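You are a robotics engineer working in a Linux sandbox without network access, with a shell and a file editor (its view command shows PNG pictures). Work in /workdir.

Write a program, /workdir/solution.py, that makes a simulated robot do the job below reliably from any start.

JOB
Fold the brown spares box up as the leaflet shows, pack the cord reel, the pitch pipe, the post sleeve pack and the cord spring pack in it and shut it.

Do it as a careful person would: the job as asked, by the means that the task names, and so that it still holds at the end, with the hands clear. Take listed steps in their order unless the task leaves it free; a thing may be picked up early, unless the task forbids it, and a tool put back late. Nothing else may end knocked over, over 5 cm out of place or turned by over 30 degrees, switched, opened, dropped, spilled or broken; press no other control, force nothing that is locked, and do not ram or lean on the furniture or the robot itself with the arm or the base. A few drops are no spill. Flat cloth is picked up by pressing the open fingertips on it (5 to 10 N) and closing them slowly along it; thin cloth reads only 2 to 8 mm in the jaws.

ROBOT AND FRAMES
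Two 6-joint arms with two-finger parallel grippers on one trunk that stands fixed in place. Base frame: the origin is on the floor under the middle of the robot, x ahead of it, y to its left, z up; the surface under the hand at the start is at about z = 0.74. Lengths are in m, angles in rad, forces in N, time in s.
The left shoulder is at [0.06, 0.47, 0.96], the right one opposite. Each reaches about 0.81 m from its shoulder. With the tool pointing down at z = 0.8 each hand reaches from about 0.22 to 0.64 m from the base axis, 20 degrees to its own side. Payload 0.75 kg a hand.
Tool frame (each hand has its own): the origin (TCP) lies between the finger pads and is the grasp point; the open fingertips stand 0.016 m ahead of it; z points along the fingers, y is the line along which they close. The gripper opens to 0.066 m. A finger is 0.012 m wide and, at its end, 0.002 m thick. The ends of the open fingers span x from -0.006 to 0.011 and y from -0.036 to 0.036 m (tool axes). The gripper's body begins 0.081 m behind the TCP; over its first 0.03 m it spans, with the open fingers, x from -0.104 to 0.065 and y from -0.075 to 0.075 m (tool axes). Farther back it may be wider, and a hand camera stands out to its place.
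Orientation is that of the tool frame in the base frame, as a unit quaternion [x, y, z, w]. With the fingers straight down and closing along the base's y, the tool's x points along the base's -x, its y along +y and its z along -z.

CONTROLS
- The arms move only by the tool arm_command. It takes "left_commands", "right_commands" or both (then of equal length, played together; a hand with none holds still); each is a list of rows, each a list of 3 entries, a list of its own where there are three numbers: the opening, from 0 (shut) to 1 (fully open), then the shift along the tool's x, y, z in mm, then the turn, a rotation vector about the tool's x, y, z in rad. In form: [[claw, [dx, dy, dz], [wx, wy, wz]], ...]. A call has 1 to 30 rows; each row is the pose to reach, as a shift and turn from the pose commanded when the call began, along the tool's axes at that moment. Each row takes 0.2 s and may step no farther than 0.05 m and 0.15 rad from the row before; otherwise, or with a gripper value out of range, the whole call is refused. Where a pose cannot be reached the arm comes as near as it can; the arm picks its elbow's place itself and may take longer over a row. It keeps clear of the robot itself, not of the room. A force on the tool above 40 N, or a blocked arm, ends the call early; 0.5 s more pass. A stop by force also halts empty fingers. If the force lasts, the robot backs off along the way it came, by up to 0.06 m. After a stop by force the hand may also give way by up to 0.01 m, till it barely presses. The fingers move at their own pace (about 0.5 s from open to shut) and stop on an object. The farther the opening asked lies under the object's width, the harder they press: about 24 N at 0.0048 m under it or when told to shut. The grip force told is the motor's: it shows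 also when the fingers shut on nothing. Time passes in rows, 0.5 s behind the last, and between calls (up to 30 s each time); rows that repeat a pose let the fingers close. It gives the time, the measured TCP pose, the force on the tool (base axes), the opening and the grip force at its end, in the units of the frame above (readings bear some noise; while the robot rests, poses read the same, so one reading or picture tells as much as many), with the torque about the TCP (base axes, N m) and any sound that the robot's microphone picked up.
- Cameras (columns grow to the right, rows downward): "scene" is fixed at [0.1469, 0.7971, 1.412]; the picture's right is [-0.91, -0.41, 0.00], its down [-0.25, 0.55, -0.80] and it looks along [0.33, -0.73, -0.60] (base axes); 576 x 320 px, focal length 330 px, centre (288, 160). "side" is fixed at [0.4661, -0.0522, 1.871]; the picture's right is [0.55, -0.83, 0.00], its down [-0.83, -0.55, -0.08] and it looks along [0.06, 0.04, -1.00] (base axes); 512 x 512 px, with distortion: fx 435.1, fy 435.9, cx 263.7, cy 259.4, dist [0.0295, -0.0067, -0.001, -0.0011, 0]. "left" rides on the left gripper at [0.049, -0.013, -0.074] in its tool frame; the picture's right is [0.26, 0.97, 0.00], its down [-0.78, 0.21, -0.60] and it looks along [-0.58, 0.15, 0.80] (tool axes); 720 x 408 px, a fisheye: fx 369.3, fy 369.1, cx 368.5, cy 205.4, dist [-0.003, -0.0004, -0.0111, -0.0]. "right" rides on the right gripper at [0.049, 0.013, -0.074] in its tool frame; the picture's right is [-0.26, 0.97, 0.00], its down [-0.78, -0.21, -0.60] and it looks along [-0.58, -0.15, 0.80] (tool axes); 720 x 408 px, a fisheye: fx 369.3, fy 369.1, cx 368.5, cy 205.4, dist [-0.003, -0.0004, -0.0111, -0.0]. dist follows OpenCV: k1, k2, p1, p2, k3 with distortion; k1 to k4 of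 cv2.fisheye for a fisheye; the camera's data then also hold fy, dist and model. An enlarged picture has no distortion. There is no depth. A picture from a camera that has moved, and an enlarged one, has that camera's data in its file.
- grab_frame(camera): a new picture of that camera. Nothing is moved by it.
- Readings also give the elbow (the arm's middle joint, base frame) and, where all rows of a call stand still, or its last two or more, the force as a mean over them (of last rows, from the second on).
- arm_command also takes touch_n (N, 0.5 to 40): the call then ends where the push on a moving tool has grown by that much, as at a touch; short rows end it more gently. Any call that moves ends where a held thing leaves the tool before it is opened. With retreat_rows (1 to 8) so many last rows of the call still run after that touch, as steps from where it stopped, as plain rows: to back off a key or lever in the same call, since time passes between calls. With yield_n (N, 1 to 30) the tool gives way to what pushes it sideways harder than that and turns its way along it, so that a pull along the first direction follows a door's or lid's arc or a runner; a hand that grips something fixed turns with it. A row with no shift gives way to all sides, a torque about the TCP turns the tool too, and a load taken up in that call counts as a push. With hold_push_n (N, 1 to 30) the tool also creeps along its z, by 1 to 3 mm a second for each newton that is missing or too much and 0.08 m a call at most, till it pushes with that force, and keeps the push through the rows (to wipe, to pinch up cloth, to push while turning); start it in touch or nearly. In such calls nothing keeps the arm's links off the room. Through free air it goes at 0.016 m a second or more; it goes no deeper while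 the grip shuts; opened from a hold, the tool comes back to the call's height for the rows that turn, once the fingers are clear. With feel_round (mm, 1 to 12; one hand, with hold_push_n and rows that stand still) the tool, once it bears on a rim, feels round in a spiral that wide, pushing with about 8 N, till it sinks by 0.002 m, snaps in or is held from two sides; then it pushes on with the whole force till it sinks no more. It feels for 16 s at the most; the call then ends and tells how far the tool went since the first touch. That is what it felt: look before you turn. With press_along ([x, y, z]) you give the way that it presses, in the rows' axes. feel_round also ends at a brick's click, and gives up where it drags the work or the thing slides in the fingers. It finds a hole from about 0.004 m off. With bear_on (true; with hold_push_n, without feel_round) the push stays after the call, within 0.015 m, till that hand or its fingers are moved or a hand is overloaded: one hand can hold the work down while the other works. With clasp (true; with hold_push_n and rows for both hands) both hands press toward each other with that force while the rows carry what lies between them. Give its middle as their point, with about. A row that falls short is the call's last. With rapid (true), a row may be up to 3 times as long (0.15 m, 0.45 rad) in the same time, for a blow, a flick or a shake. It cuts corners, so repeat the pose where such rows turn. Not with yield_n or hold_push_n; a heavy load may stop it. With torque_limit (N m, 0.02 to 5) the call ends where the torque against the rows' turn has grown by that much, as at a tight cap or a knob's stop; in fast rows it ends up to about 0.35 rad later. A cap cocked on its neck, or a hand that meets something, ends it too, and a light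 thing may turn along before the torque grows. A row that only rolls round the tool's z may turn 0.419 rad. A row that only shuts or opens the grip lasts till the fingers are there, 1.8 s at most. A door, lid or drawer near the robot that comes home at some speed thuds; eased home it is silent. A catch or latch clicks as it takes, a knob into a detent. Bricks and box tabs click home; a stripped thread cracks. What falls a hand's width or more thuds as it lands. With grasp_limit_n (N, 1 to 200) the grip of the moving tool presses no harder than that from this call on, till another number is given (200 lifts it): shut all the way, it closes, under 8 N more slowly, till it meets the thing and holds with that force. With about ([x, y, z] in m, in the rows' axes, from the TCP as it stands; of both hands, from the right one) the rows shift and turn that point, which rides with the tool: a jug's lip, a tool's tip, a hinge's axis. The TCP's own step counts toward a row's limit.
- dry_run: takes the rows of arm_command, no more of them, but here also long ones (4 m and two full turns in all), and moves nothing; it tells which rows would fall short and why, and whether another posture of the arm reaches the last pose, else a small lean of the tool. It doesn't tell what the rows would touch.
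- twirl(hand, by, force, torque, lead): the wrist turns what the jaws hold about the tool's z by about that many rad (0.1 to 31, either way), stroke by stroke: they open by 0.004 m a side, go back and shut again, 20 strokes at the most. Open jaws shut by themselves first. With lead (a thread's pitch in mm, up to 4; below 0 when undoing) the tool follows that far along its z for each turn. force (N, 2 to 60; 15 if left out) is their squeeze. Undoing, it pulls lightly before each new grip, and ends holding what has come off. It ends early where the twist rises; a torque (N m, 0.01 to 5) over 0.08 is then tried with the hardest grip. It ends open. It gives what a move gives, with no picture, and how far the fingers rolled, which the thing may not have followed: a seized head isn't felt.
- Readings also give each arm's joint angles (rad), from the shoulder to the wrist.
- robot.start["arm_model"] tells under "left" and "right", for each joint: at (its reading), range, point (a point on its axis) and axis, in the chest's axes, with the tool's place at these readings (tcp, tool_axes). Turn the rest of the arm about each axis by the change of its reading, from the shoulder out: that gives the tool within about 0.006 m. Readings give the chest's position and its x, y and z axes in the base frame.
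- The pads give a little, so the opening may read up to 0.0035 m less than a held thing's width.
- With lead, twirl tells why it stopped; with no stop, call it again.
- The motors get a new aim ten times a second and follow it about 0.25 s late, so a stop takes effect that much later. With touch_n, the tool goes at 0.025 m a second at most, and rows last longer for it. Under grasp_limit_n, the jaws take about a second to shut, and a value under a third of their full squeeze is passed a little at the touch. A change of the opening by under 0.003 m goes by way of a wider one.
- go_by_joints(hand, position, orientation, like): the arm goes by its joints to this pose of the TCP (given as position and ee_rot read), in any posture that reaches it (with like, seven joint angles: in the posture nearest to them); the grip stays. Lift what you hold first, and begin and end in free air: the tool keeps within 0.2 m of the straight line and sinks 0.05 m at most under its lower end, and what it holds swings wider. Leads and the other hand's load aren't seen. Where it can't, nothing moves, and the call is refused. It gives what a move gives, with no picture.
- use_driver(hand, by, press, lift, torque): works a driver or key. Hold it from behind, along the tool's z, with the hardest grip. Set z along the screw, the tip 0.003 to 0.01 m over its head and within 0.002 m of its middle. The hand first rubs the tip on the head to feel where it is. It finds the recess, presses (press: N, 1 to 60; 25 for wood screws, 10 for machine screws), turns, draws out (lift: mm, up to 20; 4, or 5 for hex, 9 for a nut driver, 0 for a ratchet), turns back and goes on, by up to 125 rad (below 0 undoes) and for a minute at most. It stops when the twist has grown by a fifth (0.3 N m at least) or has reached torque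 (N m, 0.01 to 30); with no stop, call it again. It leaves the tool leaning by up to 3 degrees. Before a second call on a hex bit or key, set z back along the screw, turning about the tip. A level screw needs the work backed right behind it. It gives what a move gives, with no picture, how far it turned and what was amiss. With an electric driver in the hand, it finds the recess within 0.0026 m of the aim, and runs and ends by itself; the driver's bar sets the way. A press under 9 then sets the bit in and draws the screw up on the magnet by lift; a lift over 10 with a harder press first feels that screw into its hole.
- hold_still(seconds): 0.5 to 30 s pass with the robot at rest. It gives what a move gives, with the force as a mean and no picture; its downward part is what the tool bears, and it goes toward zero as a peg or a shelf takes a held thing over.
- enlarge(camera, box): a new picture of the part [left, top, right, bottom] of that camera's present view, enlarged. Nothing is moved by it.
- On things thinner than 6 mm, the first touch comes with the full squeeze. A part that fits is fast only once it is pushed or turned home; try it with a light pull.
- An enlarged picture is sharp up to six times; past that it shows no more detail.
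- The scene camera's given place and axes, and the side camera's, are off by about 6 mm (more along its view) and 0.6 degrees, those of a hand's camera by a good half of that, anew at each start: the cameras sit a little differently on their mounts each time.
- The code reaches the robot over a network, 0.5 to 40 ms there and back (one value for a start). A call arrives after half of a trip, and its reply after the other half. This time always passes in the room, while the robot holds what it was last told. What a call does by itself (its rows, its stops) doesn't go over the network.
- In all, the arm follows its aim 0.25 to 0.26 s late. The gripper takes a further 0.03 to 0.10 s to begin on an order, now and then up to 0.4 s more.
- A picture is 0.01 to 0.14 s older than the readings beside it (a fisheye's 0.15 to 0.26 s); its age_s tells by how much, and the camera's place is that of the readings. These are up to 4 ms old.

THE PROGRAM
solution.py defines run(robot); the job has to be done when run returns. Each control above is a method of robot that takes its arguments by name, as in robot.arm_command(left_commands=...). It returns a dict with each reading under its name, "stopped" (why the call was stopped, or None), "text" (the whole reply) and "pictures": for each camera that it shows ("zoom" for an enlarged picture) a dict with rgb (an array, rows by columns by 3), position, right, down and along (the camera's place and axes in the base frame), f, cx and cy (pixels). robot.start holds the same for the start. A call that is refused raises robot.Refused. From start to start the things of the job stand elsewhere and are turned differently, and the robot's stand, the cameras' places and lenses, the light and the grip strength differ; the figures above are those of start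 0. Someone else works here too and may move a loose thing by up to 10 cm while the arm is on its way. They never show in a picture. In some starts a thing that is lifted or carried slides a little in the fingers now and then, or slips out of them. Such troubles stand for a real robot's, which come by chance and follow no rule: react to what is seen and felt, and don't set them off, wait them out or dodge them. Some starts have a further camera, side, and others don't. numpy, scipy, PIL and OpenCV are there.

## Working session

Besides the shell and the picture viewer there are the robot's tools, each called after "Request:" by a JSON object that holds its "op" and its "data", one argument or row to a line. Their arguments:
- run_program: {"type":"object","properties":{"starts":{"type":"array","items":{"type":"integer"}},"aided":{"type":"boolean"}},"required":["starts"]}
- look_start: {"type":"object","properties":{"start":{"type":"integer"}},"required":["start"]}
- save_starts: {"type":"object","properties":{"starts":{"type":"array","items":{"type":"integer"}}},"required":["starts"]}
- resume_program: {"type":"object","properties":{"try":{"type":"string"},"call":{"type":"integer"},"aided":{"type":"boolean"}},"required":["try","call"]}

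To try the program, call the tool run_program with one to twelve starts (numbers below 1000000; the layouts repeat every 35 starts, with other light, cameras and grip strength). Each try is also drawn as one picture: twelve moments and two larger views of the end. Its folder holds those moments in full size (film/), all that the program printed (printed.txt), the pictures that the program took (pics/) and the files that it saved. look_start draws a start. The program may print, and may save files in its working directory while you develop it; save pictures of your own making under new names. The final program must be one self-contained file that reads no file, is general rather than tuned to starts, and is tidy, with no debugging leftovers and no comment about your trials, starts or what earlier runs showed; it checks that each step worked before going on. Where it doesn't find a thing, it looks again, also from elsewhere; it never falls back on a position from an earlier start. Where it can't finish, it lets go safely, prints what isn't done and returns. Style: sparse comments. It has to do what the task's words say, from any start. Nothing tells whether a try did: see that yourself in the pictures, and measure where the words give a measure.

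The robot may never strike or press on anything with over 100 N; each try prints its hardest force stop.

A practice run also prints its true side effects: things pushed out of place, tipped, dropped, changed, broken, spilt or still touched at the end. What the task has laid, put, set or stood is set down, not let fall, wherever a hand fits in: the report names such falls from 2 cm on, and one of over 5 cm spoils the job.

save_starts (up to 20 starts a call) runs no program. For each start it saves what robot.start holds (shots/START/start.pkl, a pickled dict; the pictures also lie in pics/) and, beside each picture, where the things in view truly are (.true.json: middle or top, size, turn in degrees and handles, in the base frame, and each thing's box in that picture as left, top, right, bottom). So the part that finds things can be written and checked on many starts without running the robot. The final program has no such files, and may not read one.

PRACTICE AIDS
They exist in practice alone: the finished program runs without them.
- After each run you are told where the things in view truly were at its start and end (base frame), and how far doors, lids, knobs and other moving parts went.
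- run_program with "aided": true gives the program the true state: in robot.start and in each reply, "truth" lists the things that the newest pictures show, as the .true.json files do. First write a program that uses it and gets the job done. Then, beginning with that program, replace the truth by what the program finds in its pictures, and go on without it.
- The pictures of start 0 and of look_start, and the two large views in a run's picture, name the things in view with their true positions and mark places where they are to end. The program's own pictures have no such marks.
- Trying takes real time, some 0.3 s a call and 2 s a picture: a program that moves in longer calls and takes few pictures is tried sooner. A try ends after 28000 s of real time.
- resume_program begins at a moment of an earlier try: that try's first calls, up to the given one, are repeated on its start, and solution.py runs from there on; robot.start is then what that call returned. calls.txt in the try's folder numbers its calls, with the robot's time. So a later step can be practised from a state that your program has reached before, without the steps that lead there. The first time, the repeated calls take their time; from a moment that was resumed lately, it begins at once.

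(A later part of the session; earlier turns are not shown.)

```bash
cd /workdir; cat src/g_job.py; cat src/f_pack.py
```

```text
# ---------------------------------------------------------------- the job

# x, y towards the front wall and turn of the box for each part of the work
FOLDING, BENDING, PACKING = (0.411, 0.028, 1.5), (0.373, -0.014, -7), (0.39, 0, 90)
LIFTING = {1: (0.4, 0.02, 1), -1: (0.419, 0.04, 2.5)}
STANDING = {1: (0.411, 0.05, 3), -1: (0.421, 0.035, 1.5)}
NEARBY = A(sorted(product((0, -1, 1), (0, -1, 1), (0, -1, 1, -2, 2)), key=np.linalg.norm))
PLACING_ERRORS = NEARBY[:7] * [0.005, 0.008, 2]
# x, y, z, heading, lean and roll of the left hand; the right one mirrors it
SURVEY = [(0.30, 0.44, 1.04, 0, -5, 15), (0.27, 0.20, 1.04, 10, 0, 15), (0.36, 0.30, 1.04, 70, -5, 15)]
SIGHTS = [(0.415, 0.17, 1.03, -90, -5, 15), (0.33, 0.16, 0.95, 0, 0, 0), (0.30, 0.17, 0.88, -40, 25, 20),
          (0.45, 0.20, 0.86, -100, 30, -25), (0.40, 0.17, 0.93, -30, 10, 100), (0.36, 0.15, 0.84, -30, 0, -20)]


def both(rig, x, y, z, heading, lean, roll, middle=0.0):
    return {a: Goal(A([x, middle + y * a.side, z]), leaning(heading * a.side, lean, roll * a.side), 1) for a in rig.arms}


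def eye_at(arm, p, heading, lean):
    """The goal that brings a hand's camera to p."""
    R = leaning(heading, lean, 15 * arm.side)
    return Goal(arm.within_reach(p - R @ [0.046, -0.013 * arm.side, -0.09], R), R, 1)


class Job(Packer):
    todo = 'finding the blank'

    def free_height(self):
        return max(0.12, self.box.outlines()[:, 2].max() - TABLE + 0.05) if self.box else 0.12

    def survey(self, higher=0.0):
        """Views of the whole table."""
        rig, views = self.rig, []
        rig.rise(*rig.arms, height=self.free_height())
        for k, (x, y, z, *turn) in enumerate(SURVEY):
            views += rig.look_from(both(rig, x + higher / 2, y, z + higher, *turn))
            if k < 2:
                views.append(rig.overview(GRID[::20, ::20].reshape(-1, 3)))
        return views

    def calibrate(self, views, reaches):
        """Looks at the flat blank from many postures to learn the errors of joints and cameras."""
        rig = self.rig
        for k, sight in enumerate(SIGHTS):
            views += rig.look_from(both(rig, *sight, np.clip(0.6 * self.box.at(0, 70)[1], -0.04, 0.04)))
            if k == 2:
                views.append(rig.overview(self.box.outlines() * 1.2 - self.box.at(0, 70) * 0.2))
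        self.box, errors, misses = calibrate(views, roughly(views, self.box), rig.errors, reaches)
        good = len(misses) > 500 and np.median(misses) < 0.8
        if good:
            rig.errors = errors
            for arm in rig.arms:
                arm.correct(errors[arm.name])
                arm.sight = past_fingers([v for v in views if v.arm is arm])
        self.note_cal(views, misses)
        return good

    def find_blank(self):
        for higher in 0, 0.03, -0.04:
            views = self.survey(higher)
            self.box = find_box(views, Box([0, 0, 0]))
            if misfit(views, self.box) < 0.3 and self.calibrate(views, (40, 30, 20, 12, 6, 4)):
                return views
        raise Failed('the blank is not found')

    def find(self, item, views=None):
        for higher in 0, 0.03, -0.04:
            if item.find(views or self.survey(higher)):
                return
            views = None
        raise Failed(f'the {item.name} is not found')

    def sights(self, higher):
        """Where the hands look at the box from."""
        box, up = self.box, Z * higher
        if abs(box.along(0, 1)[0]) > 0.7:
            return {a: eye_at(a, A([0.33, 0.21 * a.side, 1.13]) + up, -75 * a.side, 0) for a in self.rig.arms}
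        ahead, back = bearing(box.along(0, 1)), bearing(box.along(0, -1))
        if self.free_height() > 0.16:
            return {self.front: eye_at(self.front, box.at(0, -175, 390) + up, ahead, 10),
                    self.back: eye_at(self.back, box.at(-150, 110, 420) + up, bearing(box.along(1, 0)), -10)}
        box = box.moved_to(*FOLDING) if abs(box.local(box.moved_to(*FOLDING).at(0, 0))[:2]).max() > 70 else box
        return {self.front: eye_at(self.front, box.at(0, -190, 380) + up, ahead, -5),
                self.back: eye_at(self.back, box.at(0, 210, 380) + up, back, -5)}

    def measure(self, loose=()):
        """Finds the box's place and the angles of the loose creases."""
        rig, views, expected = self.rig, [], self.box
        rig.rise(*rig.arms)
        for again in range(3):
            if again:
                views += self.survey(0.02 * (again - 1))
                self.box = max(self.box, Box(find_box(views, self.box).state, self.box.mirror), key=partial(overlap, views))
            else:
                views += rig.look_from(self.sights(0))
                views.append(rig.overview(self.box.outlines() * 1.3 - self.box.at(0, 50) * 0.3))
            self.box, misses = exactly(views, roughly(views, self.box, loose), loose)
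            for name in loose:
                if name.endswith('_ear') or name.endswith('_side') and self.box[name] > 45:
                    self.box = self.box.bent(**{name: plainest(views, self.box, name, expected[name])})
            self.note_fit(views, loose, misses)
            if misfit(views, self.box) < 0.04 and np.sum(misses < 1.5) > 60:
                return views
        raise Failed('the box is not seen as it should be')

    def attempt(self, what, action, loose=(), place=None):
        """Does a step and looks at the result. Gives the reason if it broke off."""
        reason = None
        if place:
            self.bring(place, action)
        self.todo = what
        try:
            action()
        except Failed as failure:
            reason = failure
            self.note_failed(failure)
            self.rig.let_go(self.free_height())
        expected = self.box.lid_turn
        self.measure(loose)
        if abs(self.box.lid_turn - expected) > 25:
            self.measure(loose)
        return reason

    def repeat(self, what, action, done, loose=(), place=None, tries=3, mend=lambda reason: None):
        """Attempts a step again while the result falls short; mend comes between the attempts."""
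        reason = None
        for k in range(tries):
            if done():
                return
            if k:
                print(f'Once more, {what}: {reason or "it fell short"}.')
                mend(reason)
            reason = self.attempt(what, action, loose, place)
        if not done():
            raise Failed(reason or 'it did not stay as it was put')

    def bring(self, place, step=None):
        """Moves the box to the place, unless the step that comes next is in reach already."""
        shift, spread = (self.slide, [0.012, 0.02, 8]) if self.box['front_wall'] > 60 else (self.drag, [0.004, 0.012, 2])

        def there():
            if step:
                return self.reaches(step, self.box)
            return np.all(np.abs(self.box.pose - self.box.moved_to(*place).pose) < [0.015, 0.02, 0.08])

        def move():
            best, most = self.box.moved_to(*place), 0
            for offset in NEARBY * spread if step else ():
                to, *off = (self.box.moved_to(*(place + offset + error)) for error in PLACING_ERRORS)
                if self.reaches(step, to) and self.reaches(partial(shift, to), self.box):
                    margin = 1 + sum(self.reaches(step, box) for box in off)
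                    if margin > most:
                        best, most = to, margin
                    if margin > len(off):
                        break
            shift(best)

        def press_harder(_):
            self.drag_force = min(11, self.drag_force + 2)

        self.repeat('moving the box into reach', move, there, tries=10, mend=press_harder)

    def working_room(self):
        """The cells that the blank and the low parts of the hands will pass over."""
        to, mask = self.box.moved_to(*FOLDING), np.zeros(GRID.shape[:2], np.uint8)
        way = [self.box.changed((to.state - self.box.state) * share) for share in np.linspace(0, 1, 12)]
        for box in way + [to.moved_to(*place) for place in (*LIFTING.values(), *STANDING.values(), BENDING)]:
            mask |= painted(cells(box.outlines()), mask.shape)
        for place, *spans in (FOLDING, (35, 80), (-360, 0)), (FOLDING, (-170, 160), (-150, 150)), (BENDING, (5, 60), (0, 395)):
            cv2.fillConvexPoly(mask, cv2.convexHull(cells([to.moved_to(*place).at(*corner) for corner in product(*spans)])), 1)
        return cv2.distanceTransform(1 - mask, cv2.DIST_L2, 5) * CELL

    def handle(self, item, what, action, done):
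        self.todo, reason = what, None
        for _ in range(9):
            if item.p is None:
                self.find(item)
            if done():
                return
            was = item.p
            try:
                action()
            except Failed as failure:
                reason = failure
                print(f'Once more, {what}: {reason}.')
                self.rig.let_go(0.12)
                item.p = None if item.p is was else item.p
        raise Failed(reason or 'it did not stay where it was put')

    def clear_table(self, views):
        """Sets aside the things that lie in the way, or too far off to be taken from above."""
        for item in self.items:
            self.todo = f'finding the {item.name}'
            self.find(item, views)
        clearance = self.working_room()
        ground = from_above(views, lambda v: v.table, 0.01).astype(np.uint8)
        for item in self.items:
            cv2.circle(ground, cells(item.p).tolist(), 14, 1, -1)
        ground |= clearance == 0
        ground = cv2.morphologyEx(ground, cv2.MORPH_CLOSE, np.ones((3, 3)))
        self.room = (cv2.distanceTransform(ground, cv2.DIST_L2, 5) * CELL > 0.055) & (GRID[..., 0] > 0.28)

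        def clear(item):
            return clearance[tuple(cells(item.p)[::-1])] > item.size[0] / 2 + 0.012 and self.upright(item, 0.55)

        for item in sorted(self.items, key=lambda i: i.p[0]):
            self.handle(item, f'setting the {item.name} aside', partial(self.set_aside, item, self.room & (clearance > 0.06)),
                        partial(clear, item))

    def fold_tray(self):
        for side, name in SIDES.items():
            self.repeat(f'lifting the {name} side', partial(self.start_side, side), lambda: self.box[name + '_side'] > 4,
                        [name + '_side'], LIFTING[side], 5)
        for side, name in SIDES.items():
            self.repeat(f'folding the {name} side up', partial(self.fold_side, side), lambda: self.box[name + '_side'] > 79,
                        [name + '_side', ear_name(side, 1), ear_name(side, -1)], STANDING[side])
        self.fold_ears(-1)
        self.repeat('rolling the front wall over', self.roll_front, lambda: self.box['front_wall'] > 80,
                    ['front_wall'], FOLDING)
        self.repeat('pressing the tabs home', self.press_tabs, lambda: self.pressed, tries=4)
        self.fold_ears(1)

    def fold_ears(self, end):
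        for side in SIDES:
            ear = ear_name(side, end)
            self.repeat(f'folding the {ear.replace("_", " ")} in', partial(self.fold_ear, side, end),
                        lambda: self.box[ear] > 76, [ear], FOLDING)

    def stand_lid(self):
        def standing_up():
            return self.box['back_wall'] > 25 and (self.box.on('lid', 0, 300)[2] > TABLE + 0.139 or self.box.lid_turn > 90)
        self.repeat('raising the back wall and the lid', self.raise_lid, standing_up, LID_PARTS[:3], BENDING, 4)

    def fold_in(self, panel, action, least, wanted):
        what = f'folding the {panel.replace("_", " ")} in'
        self.repeat(what, action, lambda: self.box[panel] > least, LID_PARTS, BENDING)
        for _ in range(2):
            if self.box[panel] < wanted:
                self.attempt(what, action, LID_PARTS, BENDING)

    def fold_lid(self, square=87):
        self.stand_lid()
        for side, name in SIDES.items():
            self.fold_in(name + '_wing', partial(self.bend_wing, side), 75, square)
        self.fold_in('flap', self.bend_flap, 45, 63)

    def inside(self, item):
        x, y, _ = self.box.local(item.p)
        return abs(x) < 80 and abs(y) < 70

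    def pack_one(self, item):
        if not self.upright(item, 0.565):
            away = np.abs(GRID[..., 1] - self.box.pose[1]) > 0.2
            return self.set_aside(item, self.room & away)
        self.put_in(item)
        if not item.find(self.measure()):
            item.p = None

    def pack(self):
        self.bring(PACKING)
        for item in self.items:
            self.handle(item, f'packing the {item.name}', partial(self.pack_one, item), partial(self.inside, item))
            item.packed = True

    def shut(self):
        def close():
            self.push_lid()
            self.tuck_flap()

        def mend(stuck):
            if self.box.lid_turn < 130:
                self.fold_lid(90 if stuck else 83)

        self.fold_lid(0)
        self.repeat('shutting the lid', close, lambda: self.box.lid_turn > 174, LID_PARTS, BENDING, 6, mend)

    def begin(self):
        self.clear_table(self.find_blank())
        self.bring(FOLDING)
        self.todo = 'measuring the blank'
        if not self.calibrate([], (15, 8, 5, 4)):
            raise Failed('its outline is not seen well enough')

    def work(self):
        for part in self.begin, self.fold_tray, self.fold_lid, self.pack, self.shut:
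            part()


def run(robot):
    job = Job(robot)
    try:
        job.work()
        print('Done: the box is folded, packed and shut.')
    except (Failed, robot.Refused) as failure:
        print(f'Not done: {job.todo} and all that follows it ({failure}).')
        job.rig.let_go(job.free_height())
# ---------------------------------------------------------------- packing

OVER_THINGS, OVER_WALLS = 0.034, 0.064


def gripping(p, R):
    """Where the fingertips are when they hold a thing whose foot is at p."""
    return p + R[:, 2] * [1, 1, 0] * 0.007 + Z * (0.005 + 0.02 * abs(R[2, 1]))


def looking(p, R):
    return gripping(p, R) + R @ [0.018, 0, -0.085]


def carries(arm, R, route, turn):
    """Whether the arm follows the route without a jump, turning the thing on the first leg."""
    poses = [(route[0] + (route[1] - route[0]) * s, rot_z(turn * s) @ R) for s in np.linspace(0, 1, 9)]
    joints = [arm.easy(gripping(p, R), R) for p, R in poses + [(p, poses[-1][1]) for p in route[2:]]]
    return all(q is not None for q in joints) and np.abs(np.diff(joints, axis=0)).max() < 1


class Packer(Folder):
    """Picks the things up and sets them down. A grasp is the hand's orientation, which turns with the thing."""

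    def __init__(self, robot):
        super().__init__(robot)
        self.items = [Item(*row) for row in ITEMS]

    def others(self, item):
        return [i for i in self.items if i is not item and i.p is not None]

    def grasps(self, arm, item, most=45):
        """The grasps that the arm reaches, each with its cost; the most upright and roomy first."""
        tops = [i.corners(*i.p[:2], i.yaw)[1] for i in self.others(item)]
        card = self.box.points(*EDGES[:2])[::3]
        near = np.vstack([[Z * 9], card[card[:, 2] > TABLE + 0.01], *tops, *((c + np.roll(c, 1, 0)) / 2 for c in tops)])
        headings = range(0, 360, 20) if item.round else np.degrees(item.yaw) + A([0, 180])
        found = []
        for heading, lean, tilt in product(headings, range(-min(most, 30), most + 1, 5),
                                           (0, 6, -6, 12, -12)[:5 if most else 1]):
            R = leaning(heading, lean) @ rot(X * rad(tilt))
            q = arm.easy(gripping(item.p, R), R)
            if q is not None and all(arm.easy(p, R) is not None
                                     for p in (gripping(item.p + Z * 0.04, R), looking(item.p, R))):
                tips = [item.p + Z * 0.015 + R[:, 1] * s * (item.size[1] / 2 + 0.012) for s in (1, -1)]
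                room = cdist(np.vstack([tips, arm.body(q)]), near).min()
                found.append((abs(lean) + 3 * abs(tilt) + 2 * abs(q[5]) + 1500 * max(0, 0.022 - room), R))
        return sorted(found, key=lambda grasp: grasp[0])

    def carry(self, item, plan):
        """plan() gives the arm, the grasp, the route of the thing's foot, and its turn about the vertical."""
        rig, was = self.rig, item.p
        arm, R = plan()[:2]
        rig.rise(arm, height=0.12)
        if not item.find(rig.look_from({arm: Goal(looking(item.p, R), R, 1)})):
            item.p = None
            raise Failed(f'the {item.name} is not where it was')
        if np.linalg.norm(item.p - was) > 0.015:
            raise Failed(f'the {item.name} has moved')

        arm, R, route, turn = plan()
        at, opening = gripping(item.p, R), min(1, (item.size[1] + 0.017) / FULL_OPEN)
        rig.swing({arm: Goal(at - R[:, 2] * 0.06, R, opening)})
        rig.go(arm, at - R[:, 2] * 0.03)
        rig.settle(arm)
        if not item.lies_there(rig.look(arm)):
            raise Failed(f'the {item.name} has moved')
        rig.go(arm, at, speed=0.06)
        rig.go(arm, grip=0, wait=4)
        item.p, down = None, rot_z(turn) @ R
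        self.check_grip(arm, item)
        rig.move({arm: [Goal(at + Z * 0.01), Goal(gripping(route[0], R))]}, speed=0.06, carrying=True)
        rig.move({arm: [Goal(gripping(p, down), down) for p in route[1:-1]]}, speed=0.12, carrying=True)
        rig.settle(arm, within=0.002)
        self.check_grip(arm, item)
        rig.go(arm, gripping(route[-1], down), force=-Z, speed=0.06, carrying=True, wait=1)
        rig.make_up(arm, -Z, 3)
        self.check_grip(arm, item)
        rig.go(arm, grip=(item.size[1] + 0.009) / FULL_OPEN, force=0 * Z, wait=3)
        item.p, item.yaw = A([*route[-1][:2], TABLE]), item.yaw + turn
        rig.go(arm, arm.aim[0] - down[:, 2] * 0.03, speed=0.08)
        rig.rise(arm, height=0.12)

    def check_grip(self, arm, item):
        self.note_item(f'width {arm.width * 1000:.1f}', item)
        if not -0.006 < arm.width - item.size[1] < 0.003:
            raise Failed(f'the {item.name} is not between the jaws')

    def by_nearness(self, item):
        return sorted(self.rig.arms, key=lambda a: np.linalg.norm(a.shoulder - item.p))

    def upright(self, item, within):
        arm = self.by_nearness(item)[0]
        return np.linalg.norm((item.p - arm.shoulder)[:2]) < within and bool(self.grasps(arm, item, 0))

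    def set_aside(self, item, room):
        """Sets it down on the nearest cell of room where a hand can take it from above."""
        def plan():
            arm = self.by_nearness(item)[0]
            reach = np.linalg.norm((GRID - arm.shoulder)[..., :2], axis=2)
            apart = [np.linalg.norm(GRID - i.p, axis=2) > 0.095 for i in self.others(item)]
            spots = GRID[np.all([room, reach > 0.23, reach < 0.53, GRID[..., 1] * arm.side > 0, *apart], 0)]
            spots = spots[np.argsort(np.linalg.norm(spots - item.p, axis=1))]
            for (_, R), to in product(self.grasps(arm, item)[:3], spots[::20]):
                turn = wrap(rad(bearing(to - arm.shoulder) - bearing(item.p - arm.shoulder)))
                route = [item.p + Z * OVER_THINGS, to + Z * OVER_THINGS, to]
                if carries(arm, R, route, turn):
                    return arm, R, route, turn
            raise Failed(f'no place is found to set the {item.name} aside')
        if self.grasps(self.by_nearness(item)[0], item):
            self.carry(item, plan)
        else:
            self.draw_near(item)

    def draw_near(self, item):
        """Draws a thing that no grasp reaches towards the middle of the arm's range, under a fingertip."""
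        rig, arm = self.rig, self.by_nearness(item)[0]
        top = item.p + Z * item.size[2]
        to = top + unit((arm.home - top) * [1, 1, 0]) * 0.06
        R, item.p = reaching(arm, [top, to]), None
        rig.travel({arm: Goal(standing(top + Z * 0.015, R), R, 0)}, height=0.12)
        rig.move({arm: [Goal(standing(top, R), force=-Z * 4), Goal(standing(to, R))]}, speed=0.05)
        rig.rise(arm)

    def put_in(self, item):
        """Brings it in over a side, well in front of the wings, with the hand's large camera turned from the lid."""
        box = self.box

        def plan():
            taken = [i.p for i in self.others(item) if i.packed]
            slots = product((37, -37) if item.round else (46, -46), (31, -28))
            free = [slot for slot in slots if all(np.linalg.norm(box.at(*slot) - p) > 0.045 for p in taken)]
            across, side = box.along(1, 0) if item.round else box.along(0, 1), np.sign(box.local(item.p)[0])
            for arm in self.by_nearness(item):
                ways = [(cost, R, wrap(rad(bearing(across * s) - bearing(R[:, 1]))))
                        for cost, R in self.grasps(arm, item, 0) for s in (1, -1)]
                ways.sort(key=lambda way: way[0] + 4 * abs(way[2]))
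                for (x, y), (_, R, turn) in product(sorted(free, key=lambda slot: -slot[0] * side), ways):
                    route = [item.p + Z * OVER_THINGS, box.at(side * 155, -25) + Z * OVER_THINGS]
                    route += [box.at(*spot) + Z * OVER_WALLS for spot in ((side * 155, -25), (x, -25), (x, y))]
                    route.append(box.at(x, y, 3))
                    if rot_z(turn) @ R[:, 0] @ box.along(0, 1) > -0.5 and carries(arm, R, route, turn):
                        return arm, R, route, turn
            raise Failed(f'no hand takes the {item.name} to the box')
        self.carry(item, plan)
```

```bash
cd /workdir; ls runs | tail -30; cat runs/098_start115/printed.txt; ls runs/098_start115 runs/098_start115/film; ls runs/098_start115/pics | wc -l
```

```text
095_start51
095_start52
095_start55
095_start56
095_start57
095_start58
095_start60
095_start61
095_start62
095_start63
095_start64
095_start65
096_start57
096_start63
097_start52
097_start57
097_start58
097_start63
098_start101
098_start102
098_start103
098_start104
098_start105
098_start110
098_start111
098_start112
098_start115
098_start123
098_start124
098_start129
Once more, moving the box into reach: it fell short.
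Once more, pressing the tabs home: the box has moved.
Once more, pressing the tabs home: the box has moved.
Once more, pressing the tabs home: the box has moved.
Not done: pressing the tabs home and all that follows it (the box has moved).
runs/098_start115:
calls.txt
film
film.png
pics
printed.txt
solution.py

runs/098_start115/film:
00_0s.png
01_27s.png
02_56s.png
03_77s.png
04_95s.png
05_120s.png
06_144s.png
07_184s.png
08_220s.png
09_281s.png
10_332s.png
11_411s.png
212
```

```bash
cd /workdir; cat src/c_box.py; cat src/d_view.py | sed -n 1,340p
```

```text
# ---------------------------------------------------------------- the box

def mirrored(half):
    return half + [(-x, y) for x, y in half[::-1]]


# parent, a point of the crease, the way out from it, and the outline, all in mm on the flat blank
PANELS = {
    'base': ('table', (-98, 0), (1, 0), mirrored([(96.5, -86.6), (96.5, 86.6)])),
    'front_wall': ('base', (0, -86.6), (0, -1), mirrored([(97.8, -137.5), (97.8, -86.6)])),
    'wall_top': ('front_wall', (0, -137.5), (0, -1), mirrored([(93.6, -144.3), (93.6, -137.5)])),
    'inner_wall': ('wall_top', (0, -144.3), (0, -1), mirrored([
        (35.8, -193.3), (37.9, -196.1), (68.8, -196.1), (70.8, -193.3), (90.7, -193.3), (93.3, -144.3)])),
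    'back_wall': ('base', (0, 86.6), (0, 1), mirrored([(96.5, 86.6), (96.2, 137.5)])),
    'lid': ('back_wall', (0, 137.5), (0, 1), mirrored([(92, 137.5), (92, 300.5)])),
    'flap': ('lid', (0, 300.5), (0, 1), mirrored([(86.6, 300.5), (75, 342.5)])),
}
SIDES = {1: 'far', -1: 'near'}
for _s, _name in SIDES.items():
    for _part, _parent, _crease, _out, _outline in (
            ('side', 'base', (96.5, 0), (1, 0), [(96.5, -83.3), (147.3, -83.3), (147.3, 83.3), (96.5, 83.3)]),
            ('front_ear', _name + '_side', (0, -83.3), (0, -1),
             [(99.7, -142.3), (135.4, -142.3), (145.3, -122.3), (145.3, -83.3), (99.7, -83.3)]),
            ('back_ear', _name + '_side', (0, 83.3), (0, 1),
             [(99.7, 83.3), (145.3, 83.3), (145.3, 121.5), (135.4, 141.2), (99.7, 141.2)]),
            ('wing', 'lid', (92, 0), (1, 0), [(92, 144), (100.1, 145.2), (109, 151.2), (117.2, 160.5), (126.1, 173.9),
                                              (134.5, 190.6), (134.5, 276.5), (92, 293.3)])):
        PANELS[f'{_name}_{_part}'] = (_parent, A(_crease) * [_s, 1], A(_out) * [_s, 1], (A(_outline) * [_s, 1])[::_s])
LID_PARTS = ('back_wall', 'lid', 'flap', 'far_wing', 'near_wing')
INDEX = {name: k for k, name in enumerate(PANELS)}


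def borders(step, phase):
    """Points along the borders of all panels: their panels, places and directions."""
    rows = []
    for k, (*_, outline) in enumerate(PANELS.values()):
        corners = A(outline, float)
        for a, b in zip(corners, np.roll(corners, -1, 0)):
            n = int(np.ceil(np.linalg.norm(b - a) / step - phase))
            rows += [(k, *(a + (b - a) * (i + phase) / n), 1.5, *unit(b - a), 0) for i in range(n)]
    rows = A(rows)
    return rows[:, 0].astype(int), rows[:, 1:4], rows[:, 4:]


CORNERS, EDGES = borders(50, 0), borders(6, 0.5)


class Box:
    """Box axes, in mm: x towards the side that starts far from the robot, y towards the lid, z up from the table.

    The state is x, y and yaw in the base frame, then the angle of each panel's crease in degrees."""

    def __init__(self, state, mirror=None):
        self.state = np.r_[state, np.zeros(3 + len(PANELS) - len(state))]
        self.pose = self.state[:3]
        self.mirror = mirror or (1 if np.cos(state[2]) > 0 else -1)

    def __getitem__(self, panel):
        return self.state[3 + INDEX[panel]]

    @property
    def lid_turn(self):
        return self['back_wall'] + self['lid']

    def changed(self, by):
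        return Box(self.state + by, self.mirror)

    def placed(self, pose):
        return Box(np.r_[pose, self.state[3:]], self.mirror)

    def bent(self, **angles):
        return Box([*self.pose, *(angles.get(name, self[name]) for name in PANELS)], self.mirror)

    def moved_to(self, x, y, turn):
        """At x, with y counted towards the front wall and the far side turned that way by turn."""
        yaw = (0 if self.mirror > 0 else np.pi) - self.mirror * rad(turn)
        return self.placed([x, -self.mirror * y, self.pose[2] + wrap(yaw - self.pose[2])])

    def along(self, x, y, z=0.0):
        return rot_z(self.pose[2]) @ [self.mirror * x, y, z]

    def at(self, x, y, z=0.0):
        return A([*self.pose[:2], TABLE]) + self.along(x, y, z) * MM

    def local(self, p):
        return (p - self.at(0, 0)) @ rot_z(self.pose[2]) * [self.mirror, 1, 1] / MM

    def leaning(self, heading, lean):
        return leaning(bearing(self.along(np.cos(rad(heading)), np.sin(rad(heading)))), lean)

    @cached_property
    def frames(self):
        """For each panel, the matrix and shift that take points of the flat blank to the base frame."""
        frames = {'table': (rot_z(self.pose[2]) * [self.mirror, 1, 1] * MM, self.at(0, 0))}
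        for name, (parent, crease, out, _) in PANELS.items():
            M, shift = frames[parent]
            turn, crease = rot(A([out[1], -out[0], 0]) * rad(self[name])), A([*crease, 1.5])
            frames[name] = M @ turn, shift + M @ (crease - turn @ crease)
        return [A([frames[name][k] for name in PANELS]) for k in (0, 1)]

    def points(self, panels, places):
        return np.einsum('...ij,...j->...i', self.frames[0][panels], places) + self.frames[1][panels]

    def on(self, panel, x, y, z=1.5):
        return self.points(INDEX[panel], A([x, y, z], float))

    def way(self, panel, x, y, z=0.0):
        return unit(self.frames[0][INDEX[panel]] @ [x, y, z])

    def outlines(self):
        return self.points(*CORNERS[:2])


def painted(outlines, shape):
    """The mask of all panels, from their outlines in pixels."""
    mask = np.zeros(shape, np.uint8)
    for corners in np.split(np.round(outlines * 16).astype(np.int32), np.flatnonzero(np.diff(CORNERS[0])) + 1):
        cv2.fillPoly(mask, [corners], 1, shift=4)
    return mask


# ---------------------------------------------------------------- seeing

COARSE = 3


class View:
    """A picture with its camera. Colours are counted from that of the green table."""

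    def __init__(self, picture, name, arm, errors):
        self.name, self.arm, self.data = name, arm, picture
        u, _, vt = np.linalg.svd(np.column_stack([picture['right'], picture['down'], picture['along']]))
        self.mount = A(picture['position'], float), u @ vt
        if arm is not None:
            self.motors, self.load = arm.motors.copy(), arm.load(arm.motors)
            p, R = arm.chain(self.motors)[:2]
            self.mount = R.T @ (self.mount[0] - p), R.T @ self.mount[1]
        self.place(errors)

        image = picture['rgb'].astype(np.float32)
        soft = cv2.GaussianBlur(image, (0, 0), 1.0) + 3
        warm, yellow, bright = np.log(soft[..., 0] / soft[..., 1]), np.log(soft[..., 1] / soft[..., 2]), soft.max(2)
        green = (warm < -0.14) & (yellow > 0.06) & (bright > 55)
        usual = [np.median(c[green]) for c in (warm, yellow, bright)] if green.mean() > 0.01 else [-0.25, 0.21, 130]
        self.warm, self.yellow, self.bright = warm - usual[0], yellow - usual[1], bright / usual[2]
        self.table = (self.warm < 0.13) & (np.abs(self.yellow) < 0.17) & (self.bright > 0.42) & (self.bright < 1.5)
        self.card = (self.warm > 0.27) & (self.warm < 0.75) & (self.yellow > 0.02) & (self.yellow < 0.45) & (self.bright > 0.5)
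        self.pale = (self.bright > 1.15) & (self.yellow < 0) & (self.warm < 0.33)
        self.plain, self.shade = self.table | (self.warm > 0.27), np.log(self.bright)
        self.tan = cv2.GaussianBlur(2 * image[..., 0] - image[..., 1] * np.exp(usual[0] + 0.2), (0, 0), 0.6) / usual[2]
        self.hue = cv2.GaussianBlur(image[..., 0] - image[..., 2] * np.exp(usual[0] + usual[1]), (0, 0), 0.6) * 2 / usual[2]
        self.grey = (self.warm < 0.33) & (self.yellow < 0.02) & (arm.sight if arm else False)
        votes = self.card - np.maximum(self.table, 0.8 * self.pale).astype(np.float32)
        self.votes = cv2.resize(votes, None, fx=1 / COARSE, fy=1 / COARSE, interpolation=cv2.INTER_AREA)

    def pose_with(self, errors):
        if self.arm is None:
            return self.mount[0] + errors[:3], rot(errors[3:]) @ self.mount[1]
        p, R = self.arm.chain(self.motors + self.arm.offset(self.motors, errors, self.load))[:2]
        return p + R @ (self.mount[0] + errors[10:13]), R @ rot(errors[13:16]) @ self.mount[1]

    def place(self, errors):
        self.p, self.R = self.pose_with(errors)

    def project(self, points, pose=None):
        p, R = pose or (self.p, self.R)
        v, d = (points - p) @ R, self.data
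        r = np.hypot(v[..., 0], v[..., 1]) + 1e-12
        t = np.minimum(np.arctan2(r, v[..., 2]), 1.35)
        scale = (t * np.polyval([*d['dist'][::-1], 1], t * t) if d.get('model') == 'fisheye' else np.tan(t)) / r
        return np.stack([d['f'] * v[..., 0] * scale + d['cx'], d.get('fy', d['f']) * v[..., 1] * scale + d['cy']], -1)

    def covered(self, box):
        """The coarse votes under the box's silhouette, from 1 for card to -1 for table."""
        mask = painted((self.project(box.outlines()) - (COARSE - 1) / 2) / COARSE, self.votes.shape)
        return self.votes[mask > 0]

    def pixel(self, p):
        return np.linalg.norm(p - self.p) / self.data['f']


def sample(image, uv, order=0):
    return map_coordinates(image, [uv[..., 1], uv[..., 0]], order=order)


def climb(score, x, steps, halvings):
    best = score(x)
    for _ in range(halvings):
        better = True
        while better:
            better = False
            for step in (*steps, *-steps):
                while (new := score(x + step)) > best:
                    best, x, better = new, x + step, True
        steps = steps / 2
    return x, best


def gauss_newton(residuals, x, spread, scale):
    """Robust fit; spread is the standard deviation of a zero-mean prior on x."""
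    for _ in range(2):
        r = residuals(x)
        J = np.column_stack([(residuals(x + d) - r) / 1e-5 for d in np.eye(len(x)) * 1e-5])
        w = 1 / (1 + (r / scale) ** 2) / scale ** 2
        x = x - np.linalg.solve(J.T @ (J * w[:, None]) + np.diag(1 / spread ** 2), J.T @ (w * r) + x / spread ** 2)
    return x


class Edges:
    """Where a view shows the step from card to table, sought across the expected silhouette."""

    def __init__(self, view, box, reach):
        panels, places, along = EDGES
        points = box.points(panels, places)
        sight = view.p - points
        facing = np.sum(box.frames[0][panels, :, 2] * sight, 1) / np.linalg.norm(sight, axis=1) / MM
        places = places + np.sign(facing)[:, None] * Z * 1.5
        uv, ahead, outside = (view.project(box.points(panels, places + d)) for d in (0, along, np.cross(along, Z)))
        n = (ahead - uv)[:, ::-1] * [1, -1] / (np.linalg.norm(ahead - uv, axis=1)[:, None] + 1e-9)
        n *= np.sign(np.sum(n * (outside - uv), 1))[:, None]
        mask = painted(view.project(box.outlines()), view.card.shape)
        free = np.flatnonzero((np.abs(facing) > 0.12) & (sample(mask, uv + 4 * n) + sample(mask, uv + 8 * n) == 0))

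        s = np.arange(-reach - 8, reach + 8.1, 0.5)
        line = uv[free, None] + n[free, None] * s[None, :, None]
        card, table, tan = sample(view.card, line), sample(view.table, line), sample(view.tan, line, 1)
        wing = np.isin(panels[free], [INDEX[name] for name in LID_PARTS[3:]]) & (table.mean(1) < 0.15)
        table[wing], tan[wing] = sample(view.grey, line[wing]), sample(view.hue, line[wing], 1)
        k = np.arange(16, len(s) - 16)
        drop = tan[:, k - 2] - tan[:, k + 2]
        likely = drop * (card[:, k - 6] & table[:, k + 14])
        best = likely.argmax(1)
        i = np.flatnonzero((likely.max(1) > 0.12) & (best > 0) & (best < len(k) - 1))
        a, b, c = (drop[i, best[i] + d] for d in (-1, 0, 1))
        shift = s[k][best[i]] + np.clip(0.25 * (a - c) / (a - 2 * b + c - 1e-9), -0.5, 0.5)
        i = free[i]
        self.view, self.panels, self.places, self.n = view, panels[i], places[i], n[i]
        self.uv = uv[i] + n[i] * shift[:, None]

    def misses(self, box, pose=None, shift=0):
        return np.sum((self.view.project(box.points(self.panels, self.places), pose) + shift - self.uv) * self.n, 1)


ARM_SPREAD = A([0.015] * 3 + [0.03] * 3 + [0.002, 0.003, 0.005, 0.005] + [0.003] * 3 + [0.007] * 3)
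SPREADS = {'left': ARM_SPREAD, 'right': ARM_SPREAD, 'scene': A([0.008] * 3 + [0.01] * 3)}


def calibrate(views, box, errors, reaches):
    """Fits the flat blank's place and the errors of joints and cameras to its outline in all views."""
    spread = np.concatenate([[0.05, 0.05, 0.2], *SPREADS.values()])
    ends = np.cumsum([3, *map(len, SPREADS.values())])
    part = {name: slice(a, b) for name, a, b in zip(SPREADS, ends, ends[1:])}
    x = np.concatenate([np.zeros(3), *(errors[name] for name in SPREADS)])

    def residuals(x):
        moved = box.placed(box.pose + x[:3])
        return np.concatenate([e.misses(moved, e.view.pose_with(x[part[e.view.name]])) for e in edges])

    for reach in reaches:
        edges = [Edges(v, box.placed(box.pose + x[:3]), reach) for v in views]
        x = gauss_newton(residuals, x, spread, max(1.0, reach / 5))
        for v in views:
            v.place(x[part[v.name]])
    return box.placed(box.pose + x[:3]), {name: x[part[name]] for name in SPREADS}, np.abs(residuals(x))


def past_fingers(views):
    """The pixels of a hand's camera that its open fingers leave free, from views of different places."""
    hidden = np.mean([~v.table & (v.bright < 0.6) for v in views], 0) > 0.8
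    return cv2.dilate(hidden.astype(np.uint8), np.ones((9, 9))) == 0


def overlap(views, box):
    return sum(v.covered(box).sum() * ((v.p[2] - TABLE) / v.data['f']) ** 2 for v in views)


def misfit(views, box, doubt=20):
    """The share of the silhouette that shows the table rather than card; doubt counts against one that is hardly seen."""
    votes = np.concatenate([v.covered(box) for v in views])
    return (np.sum(votes < -0.9) + doubt) / (np.sum(np.abs(votes) > 0.9) + 100)


def roughly(views, box, loose=()):
    """Moves the box and its loose creases till it covers the most card and the least table."""
    def score(b):
        if not all(-70 * ('ear' in name or name == 'flap') - 3 <= b[name] <= 125 - 33 * (name == 'back_wall')
                   for name in loose):
            return -np.inf
        return overlap(views, b) - 2e-6 * np.abs(b.state - expected)[3:].sum()

    def improved(b, steps, halvings):
        return b.changed(climb(lambda by: score(b.changed(by)), 0 * one[0], A(steps), halvings)[0])

    def settled(b):
        b = improved(b, steps[:3], 2)
        for name in loose:
            b = max([b] + [b.bent(**{name: a}) for a in range(-60, 121, 10)], key=score)
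        return improved(b, steps, 3)

    expected, one = box.state, np.eye(len(box.state))
    steps = [one[0] * 0.012, one[1] * 0.012, one[2] * 0.05]
    for name in loose:
        k = 3 + INDEX[name]
        steps += [one[k] * 8] + [(one[k] - one[3 + INDEX[child]]) * 8 for child in loose if PANELS[child][0] == name]
    best = settled(box)
    if 'lid' in loose:
        shapes = [best.bent(back_wall=wall, lid=lid, flap=box['flap'])
                  for wall, lid in product(range(0, 91, 18), range(5, 96, 15))]
        shapes = sorted((improved(b, steps[:2], 1) for b in shapes), key=score)[-3:]
        best = max([best] + [settled(improved(b, steps, 1)) for b in shapes], key=score)
    return best


def exactly(views, box, loose=()):
    """Fits the box to the edges; each view may sit a pixel off."""
    creases = [6.0 if name in loose else 1.0 if abs(box[name]) > 2 else 1e-3 for name in PANELS]
    spread, n = np.r_[0.01, 0.01, 0.05, creases, [0.6] * 2 * len(views)], len(box.state)
    x = np.zeros(len(spread))

    def residuals(x):
        moved = box.changed(x[:n])
        return np.concatenate([e.misses(moved, shift=shift) for e, shift in zip(edges, x[n:].reshape(-1, 2))])

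    for reach in 10, 6, 4:
        edges = [Edges(v, box.changed(x[:n]), reach) for v in views]
        x = gauss_newton(residuals, x, spread, max(1.0, reach / 4))
    return box.changed(x[:n] * [1, 1, 1, *(name in loose for name in PANELS)]), np.abs(residuals(x))


def contrast(views, box, name):
    """How plainly the views show a standing panel's free edges, also in front of other card."""
    panels, places, along = EDGES
    own = (panels == INDEX[name]) & ((places[:, :2] - PANELS[name][1]) @ PANELS[name][2] > 5)
    piece = np.r_[0, np.cumsum(np.abs(np.diff(along[own], axis=0)).sum(1) > 0.6)]
    points, ahead = (box.points(INDEX[name], places[own] + d) for d in (0, along[own]))
    total = 0
    for v in views:
        uv, pixel = v.project(points), v.pixel(points[0])
        n = (v.project(ahead) - uv)[:, ::-1] * [1, -1]
        length, r = np.linalg.norm(n, axis=1) + 1e-9, 1.5 + 0.0015 / pixel
        n /= length[:, None]
        clear = np.all([sample(v.plain, uv + n * s) for s in (r + 2, -r - 2)], 0)
        weight = (points[:, 2] > TABLE + 0.008) * clear * length * pixel / MM
        for image in v.shade, v.warm:
            step = np.clip(sample(image, uv + n * r, 1) - sample(image, uv - n * r, 1), -0.4, 0.4)
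            total += np.abs(np.bincount(piece, weight * step)).sum()
    return total


def plainest(views, box, name, expected):
    """The angle at which a panel's edges are best seen."""
    angles = np.arange(-70.0 if name.endswith('_ear') else 20.0, 126, 2)
    scores = A([contrast(views, box.bent(**{name: a}), name) for a in angles])
    return angles[np.argmax(scores / (1 + 0.4 * np.tanh(((angles - expected) / 30) ** 2)))]


CELL = 0.004
GRID = np.stack(np.meshgrid(np.arange(0.1, 0.9, CELL), np.arange(-0.76, 0.76, CELL), [TABLE], indexing='ij'), -1)[:, :, 0]


def from_above(views, shows, height=0.0):
    """Which cells of the table any view shows as asked."""
    return np.any([sample(shows(v), v.project(GRID + Z * height)) for v in views], 0)


def cells(points):
    return np.round((A(points) - GRID[0, 0])[..., 1::-1] / CELL).astype(np.int32)


def ring(inner, outer):
    r = np.hypot(*np.mgrid[-14:15, -14:15]) * CELL
    kernel = (r >= inner) & (r < outer)
    return lambda mask: cv2.filter2D(mask.astype(np.float32), -1, kernel / kernel.sum(), borderType=cv2.BORDER_CONSTANT)


def find_box(views, box):
    """Looks for a box of this shape all over the table."""
    card = from_above(views, lambda v: v.card) & ~from_above(views, lambda v: v.table | v.pale)
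    card = cv2.blur((card & (GRID[..., 0] < 0.7)).astype(np.float32), (51, 51))
    middle = GRID[card >= 0.9 * card.max()].mean(0)
    tries = [Box(np.r_[0, 0, yaw, box.state[3:]]) for yaw in rad(np.arange(5, 360, 20))]
    tries = [b.placed([*(middle - b.outlines().mean(0))[:2], b.pose[2]]) for b in tries]
    score = partial(overlap, views)
    tries = [roughly(views, b) for mirror in (1, -1) for b in sorted((b for b in tries if b.mirror == mirror), key=score)[-2:]]
    return max(tries, key=score)


class Item:
    def __init__(self, name, size, colour):
        self.name, self.size, self.colour = name, A(size) * MM, colour
        self.round = size[0] == size[1]
        self.p, self.yaw, self.packed = None, 0.0, False

    def corners(self, x, y, yaw):
        turns = np.arange(20) * np.pi / 10
        outline = np.c_[np.cos(turns), np.sin(turns)] if self.round else A([[1, 1], [-1, 1], [-1, -1], [1, -1]])
        return A([[(*corner, z) for corner in outline / 2] for z in (0.1, 1)]) * self.size @ rot_z(yaw).T + [x, y, TABLE]

    def lies_there(self, view):
        top = self.corners(*self.p[:2], self.yaw)[1]
        return sample(view.table, view.project(0.75 * top + 0.25 * top.mean(0))).mean() < 0.3

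    def votes(self, view):
        """For each pixel, 1 where it may show the thing, -1 where it shows something else, else 0."""
        other = np.any([view.table, view.card] + [COLOURS[c](view) for c in COLOURS if c not in (self.colour, 'black')], 0)
        if view.arm is None and self.colour == 'black':
            return -1.0 * other
        votes = np.where(COLOURS[self.colour](view), 1.0, np.where(other, -1.0, view.pale * 0.5))
        return votes * view.arm.sight if view.arm else votes

    def find(self, views):
        """Looks for its colour with something else all round, then fits its shape."""
        radius, score, votes = self.size[0] / 2, 0, [self.votes(v) for v in views]
        for v, vote in zip(views, votes):
            vote = sample(vote, v.project(GRID + Z * self.size[2]))
            inside = ring(0, 0.85 * self.size[1] / 2 + 0.002 * (not self.round))
            share, around = inside(vote), ring(radius + 0.008, radius + 0.02)(vote < 0)
            own = np.minimum(1, inside(vote == 1) / (0.6 if self.round else 0.2))
            score += np.where(share > 0, share * own * around ** 2, share / 4)
        self.score = score.max()
        if score.max() < 0.2:
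            return False
        p = GRID[np.unravel_index(score.argmax(), score.shape)]
        patches = []
        for v, vote in zip(views, votes):
            u, w = v.project(p + Z * self.size[2]).astype(int)
            half = int(0.07 / v.pixel(p))
            if 0 < u < vote.shape[1] and 0 < w < vote.shape[0]:
                part = np.s_[max(w - half, 0):w + half, max(u - half, 0):u + half]
                patches.append((v, vote[part], [part[1].start, part[0].start]))

        def covered(x):
            total, corners = 0, self.corners(*x)
            for v, votes, origin in patches:
                uv = np.round((v.project(corners) - origin) * 16).astype(np.int32)
                for outline in cv2.convexHull(uv.reshape(-1, 2)), uv[1]:
                    total += np.sum(votes * cv2.fillConvexPoly(np.zeros(votes.shape, np.uint8), outline, 1, shift=4))
            return total

        seeds = [A([*p[:2], yaw]) for yaw in ([0] if self.round else rad(np.arange(0, 180, 20)))]
        x = max(seeds, key=covered)
        steps = [rot_z(x[2] + a)[:, 0] * 0.004 for a in rad([0, 90, 45, 135])] + [Z * 0.14] * (not self.round)
        x = climb(covered, x, A(steps), 4)[0]
        self.p, self.yaw = A([*x[:2], TABLE]), x[2]
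        return True


COLOURS = {
    'black': lambda v: (v.bright < 1.15) & (v.warm > 0.1) & (v.warm < 0.4) & (np.abs(v.yellow + 0.18) < 0.2) & ~v.table,
    'red': lambda v: (v.warm > 0.8) | (v.warm > 0.45) & (v.yellow < -0.05),
    'yellow': lambda v: (v.yellow > 0.45) & (v.warm > 0.15) & (v.warm < 0.6) & (v.bright > 0.6),
    'blue': lambda v: (v.yellow < -0.4) & (v.warm < 0.1) & (v.bright > 0.45),
}
ITEMS = [('cord reel', (50, 50, 22), 'black'), ('pitch pipe', (53, 53, 18), 'red'),
         ('post sleeve pack', (70, 42, 20), 'yellow'), ('cord spring pack', (62, 36, 18), 'blue')]
```

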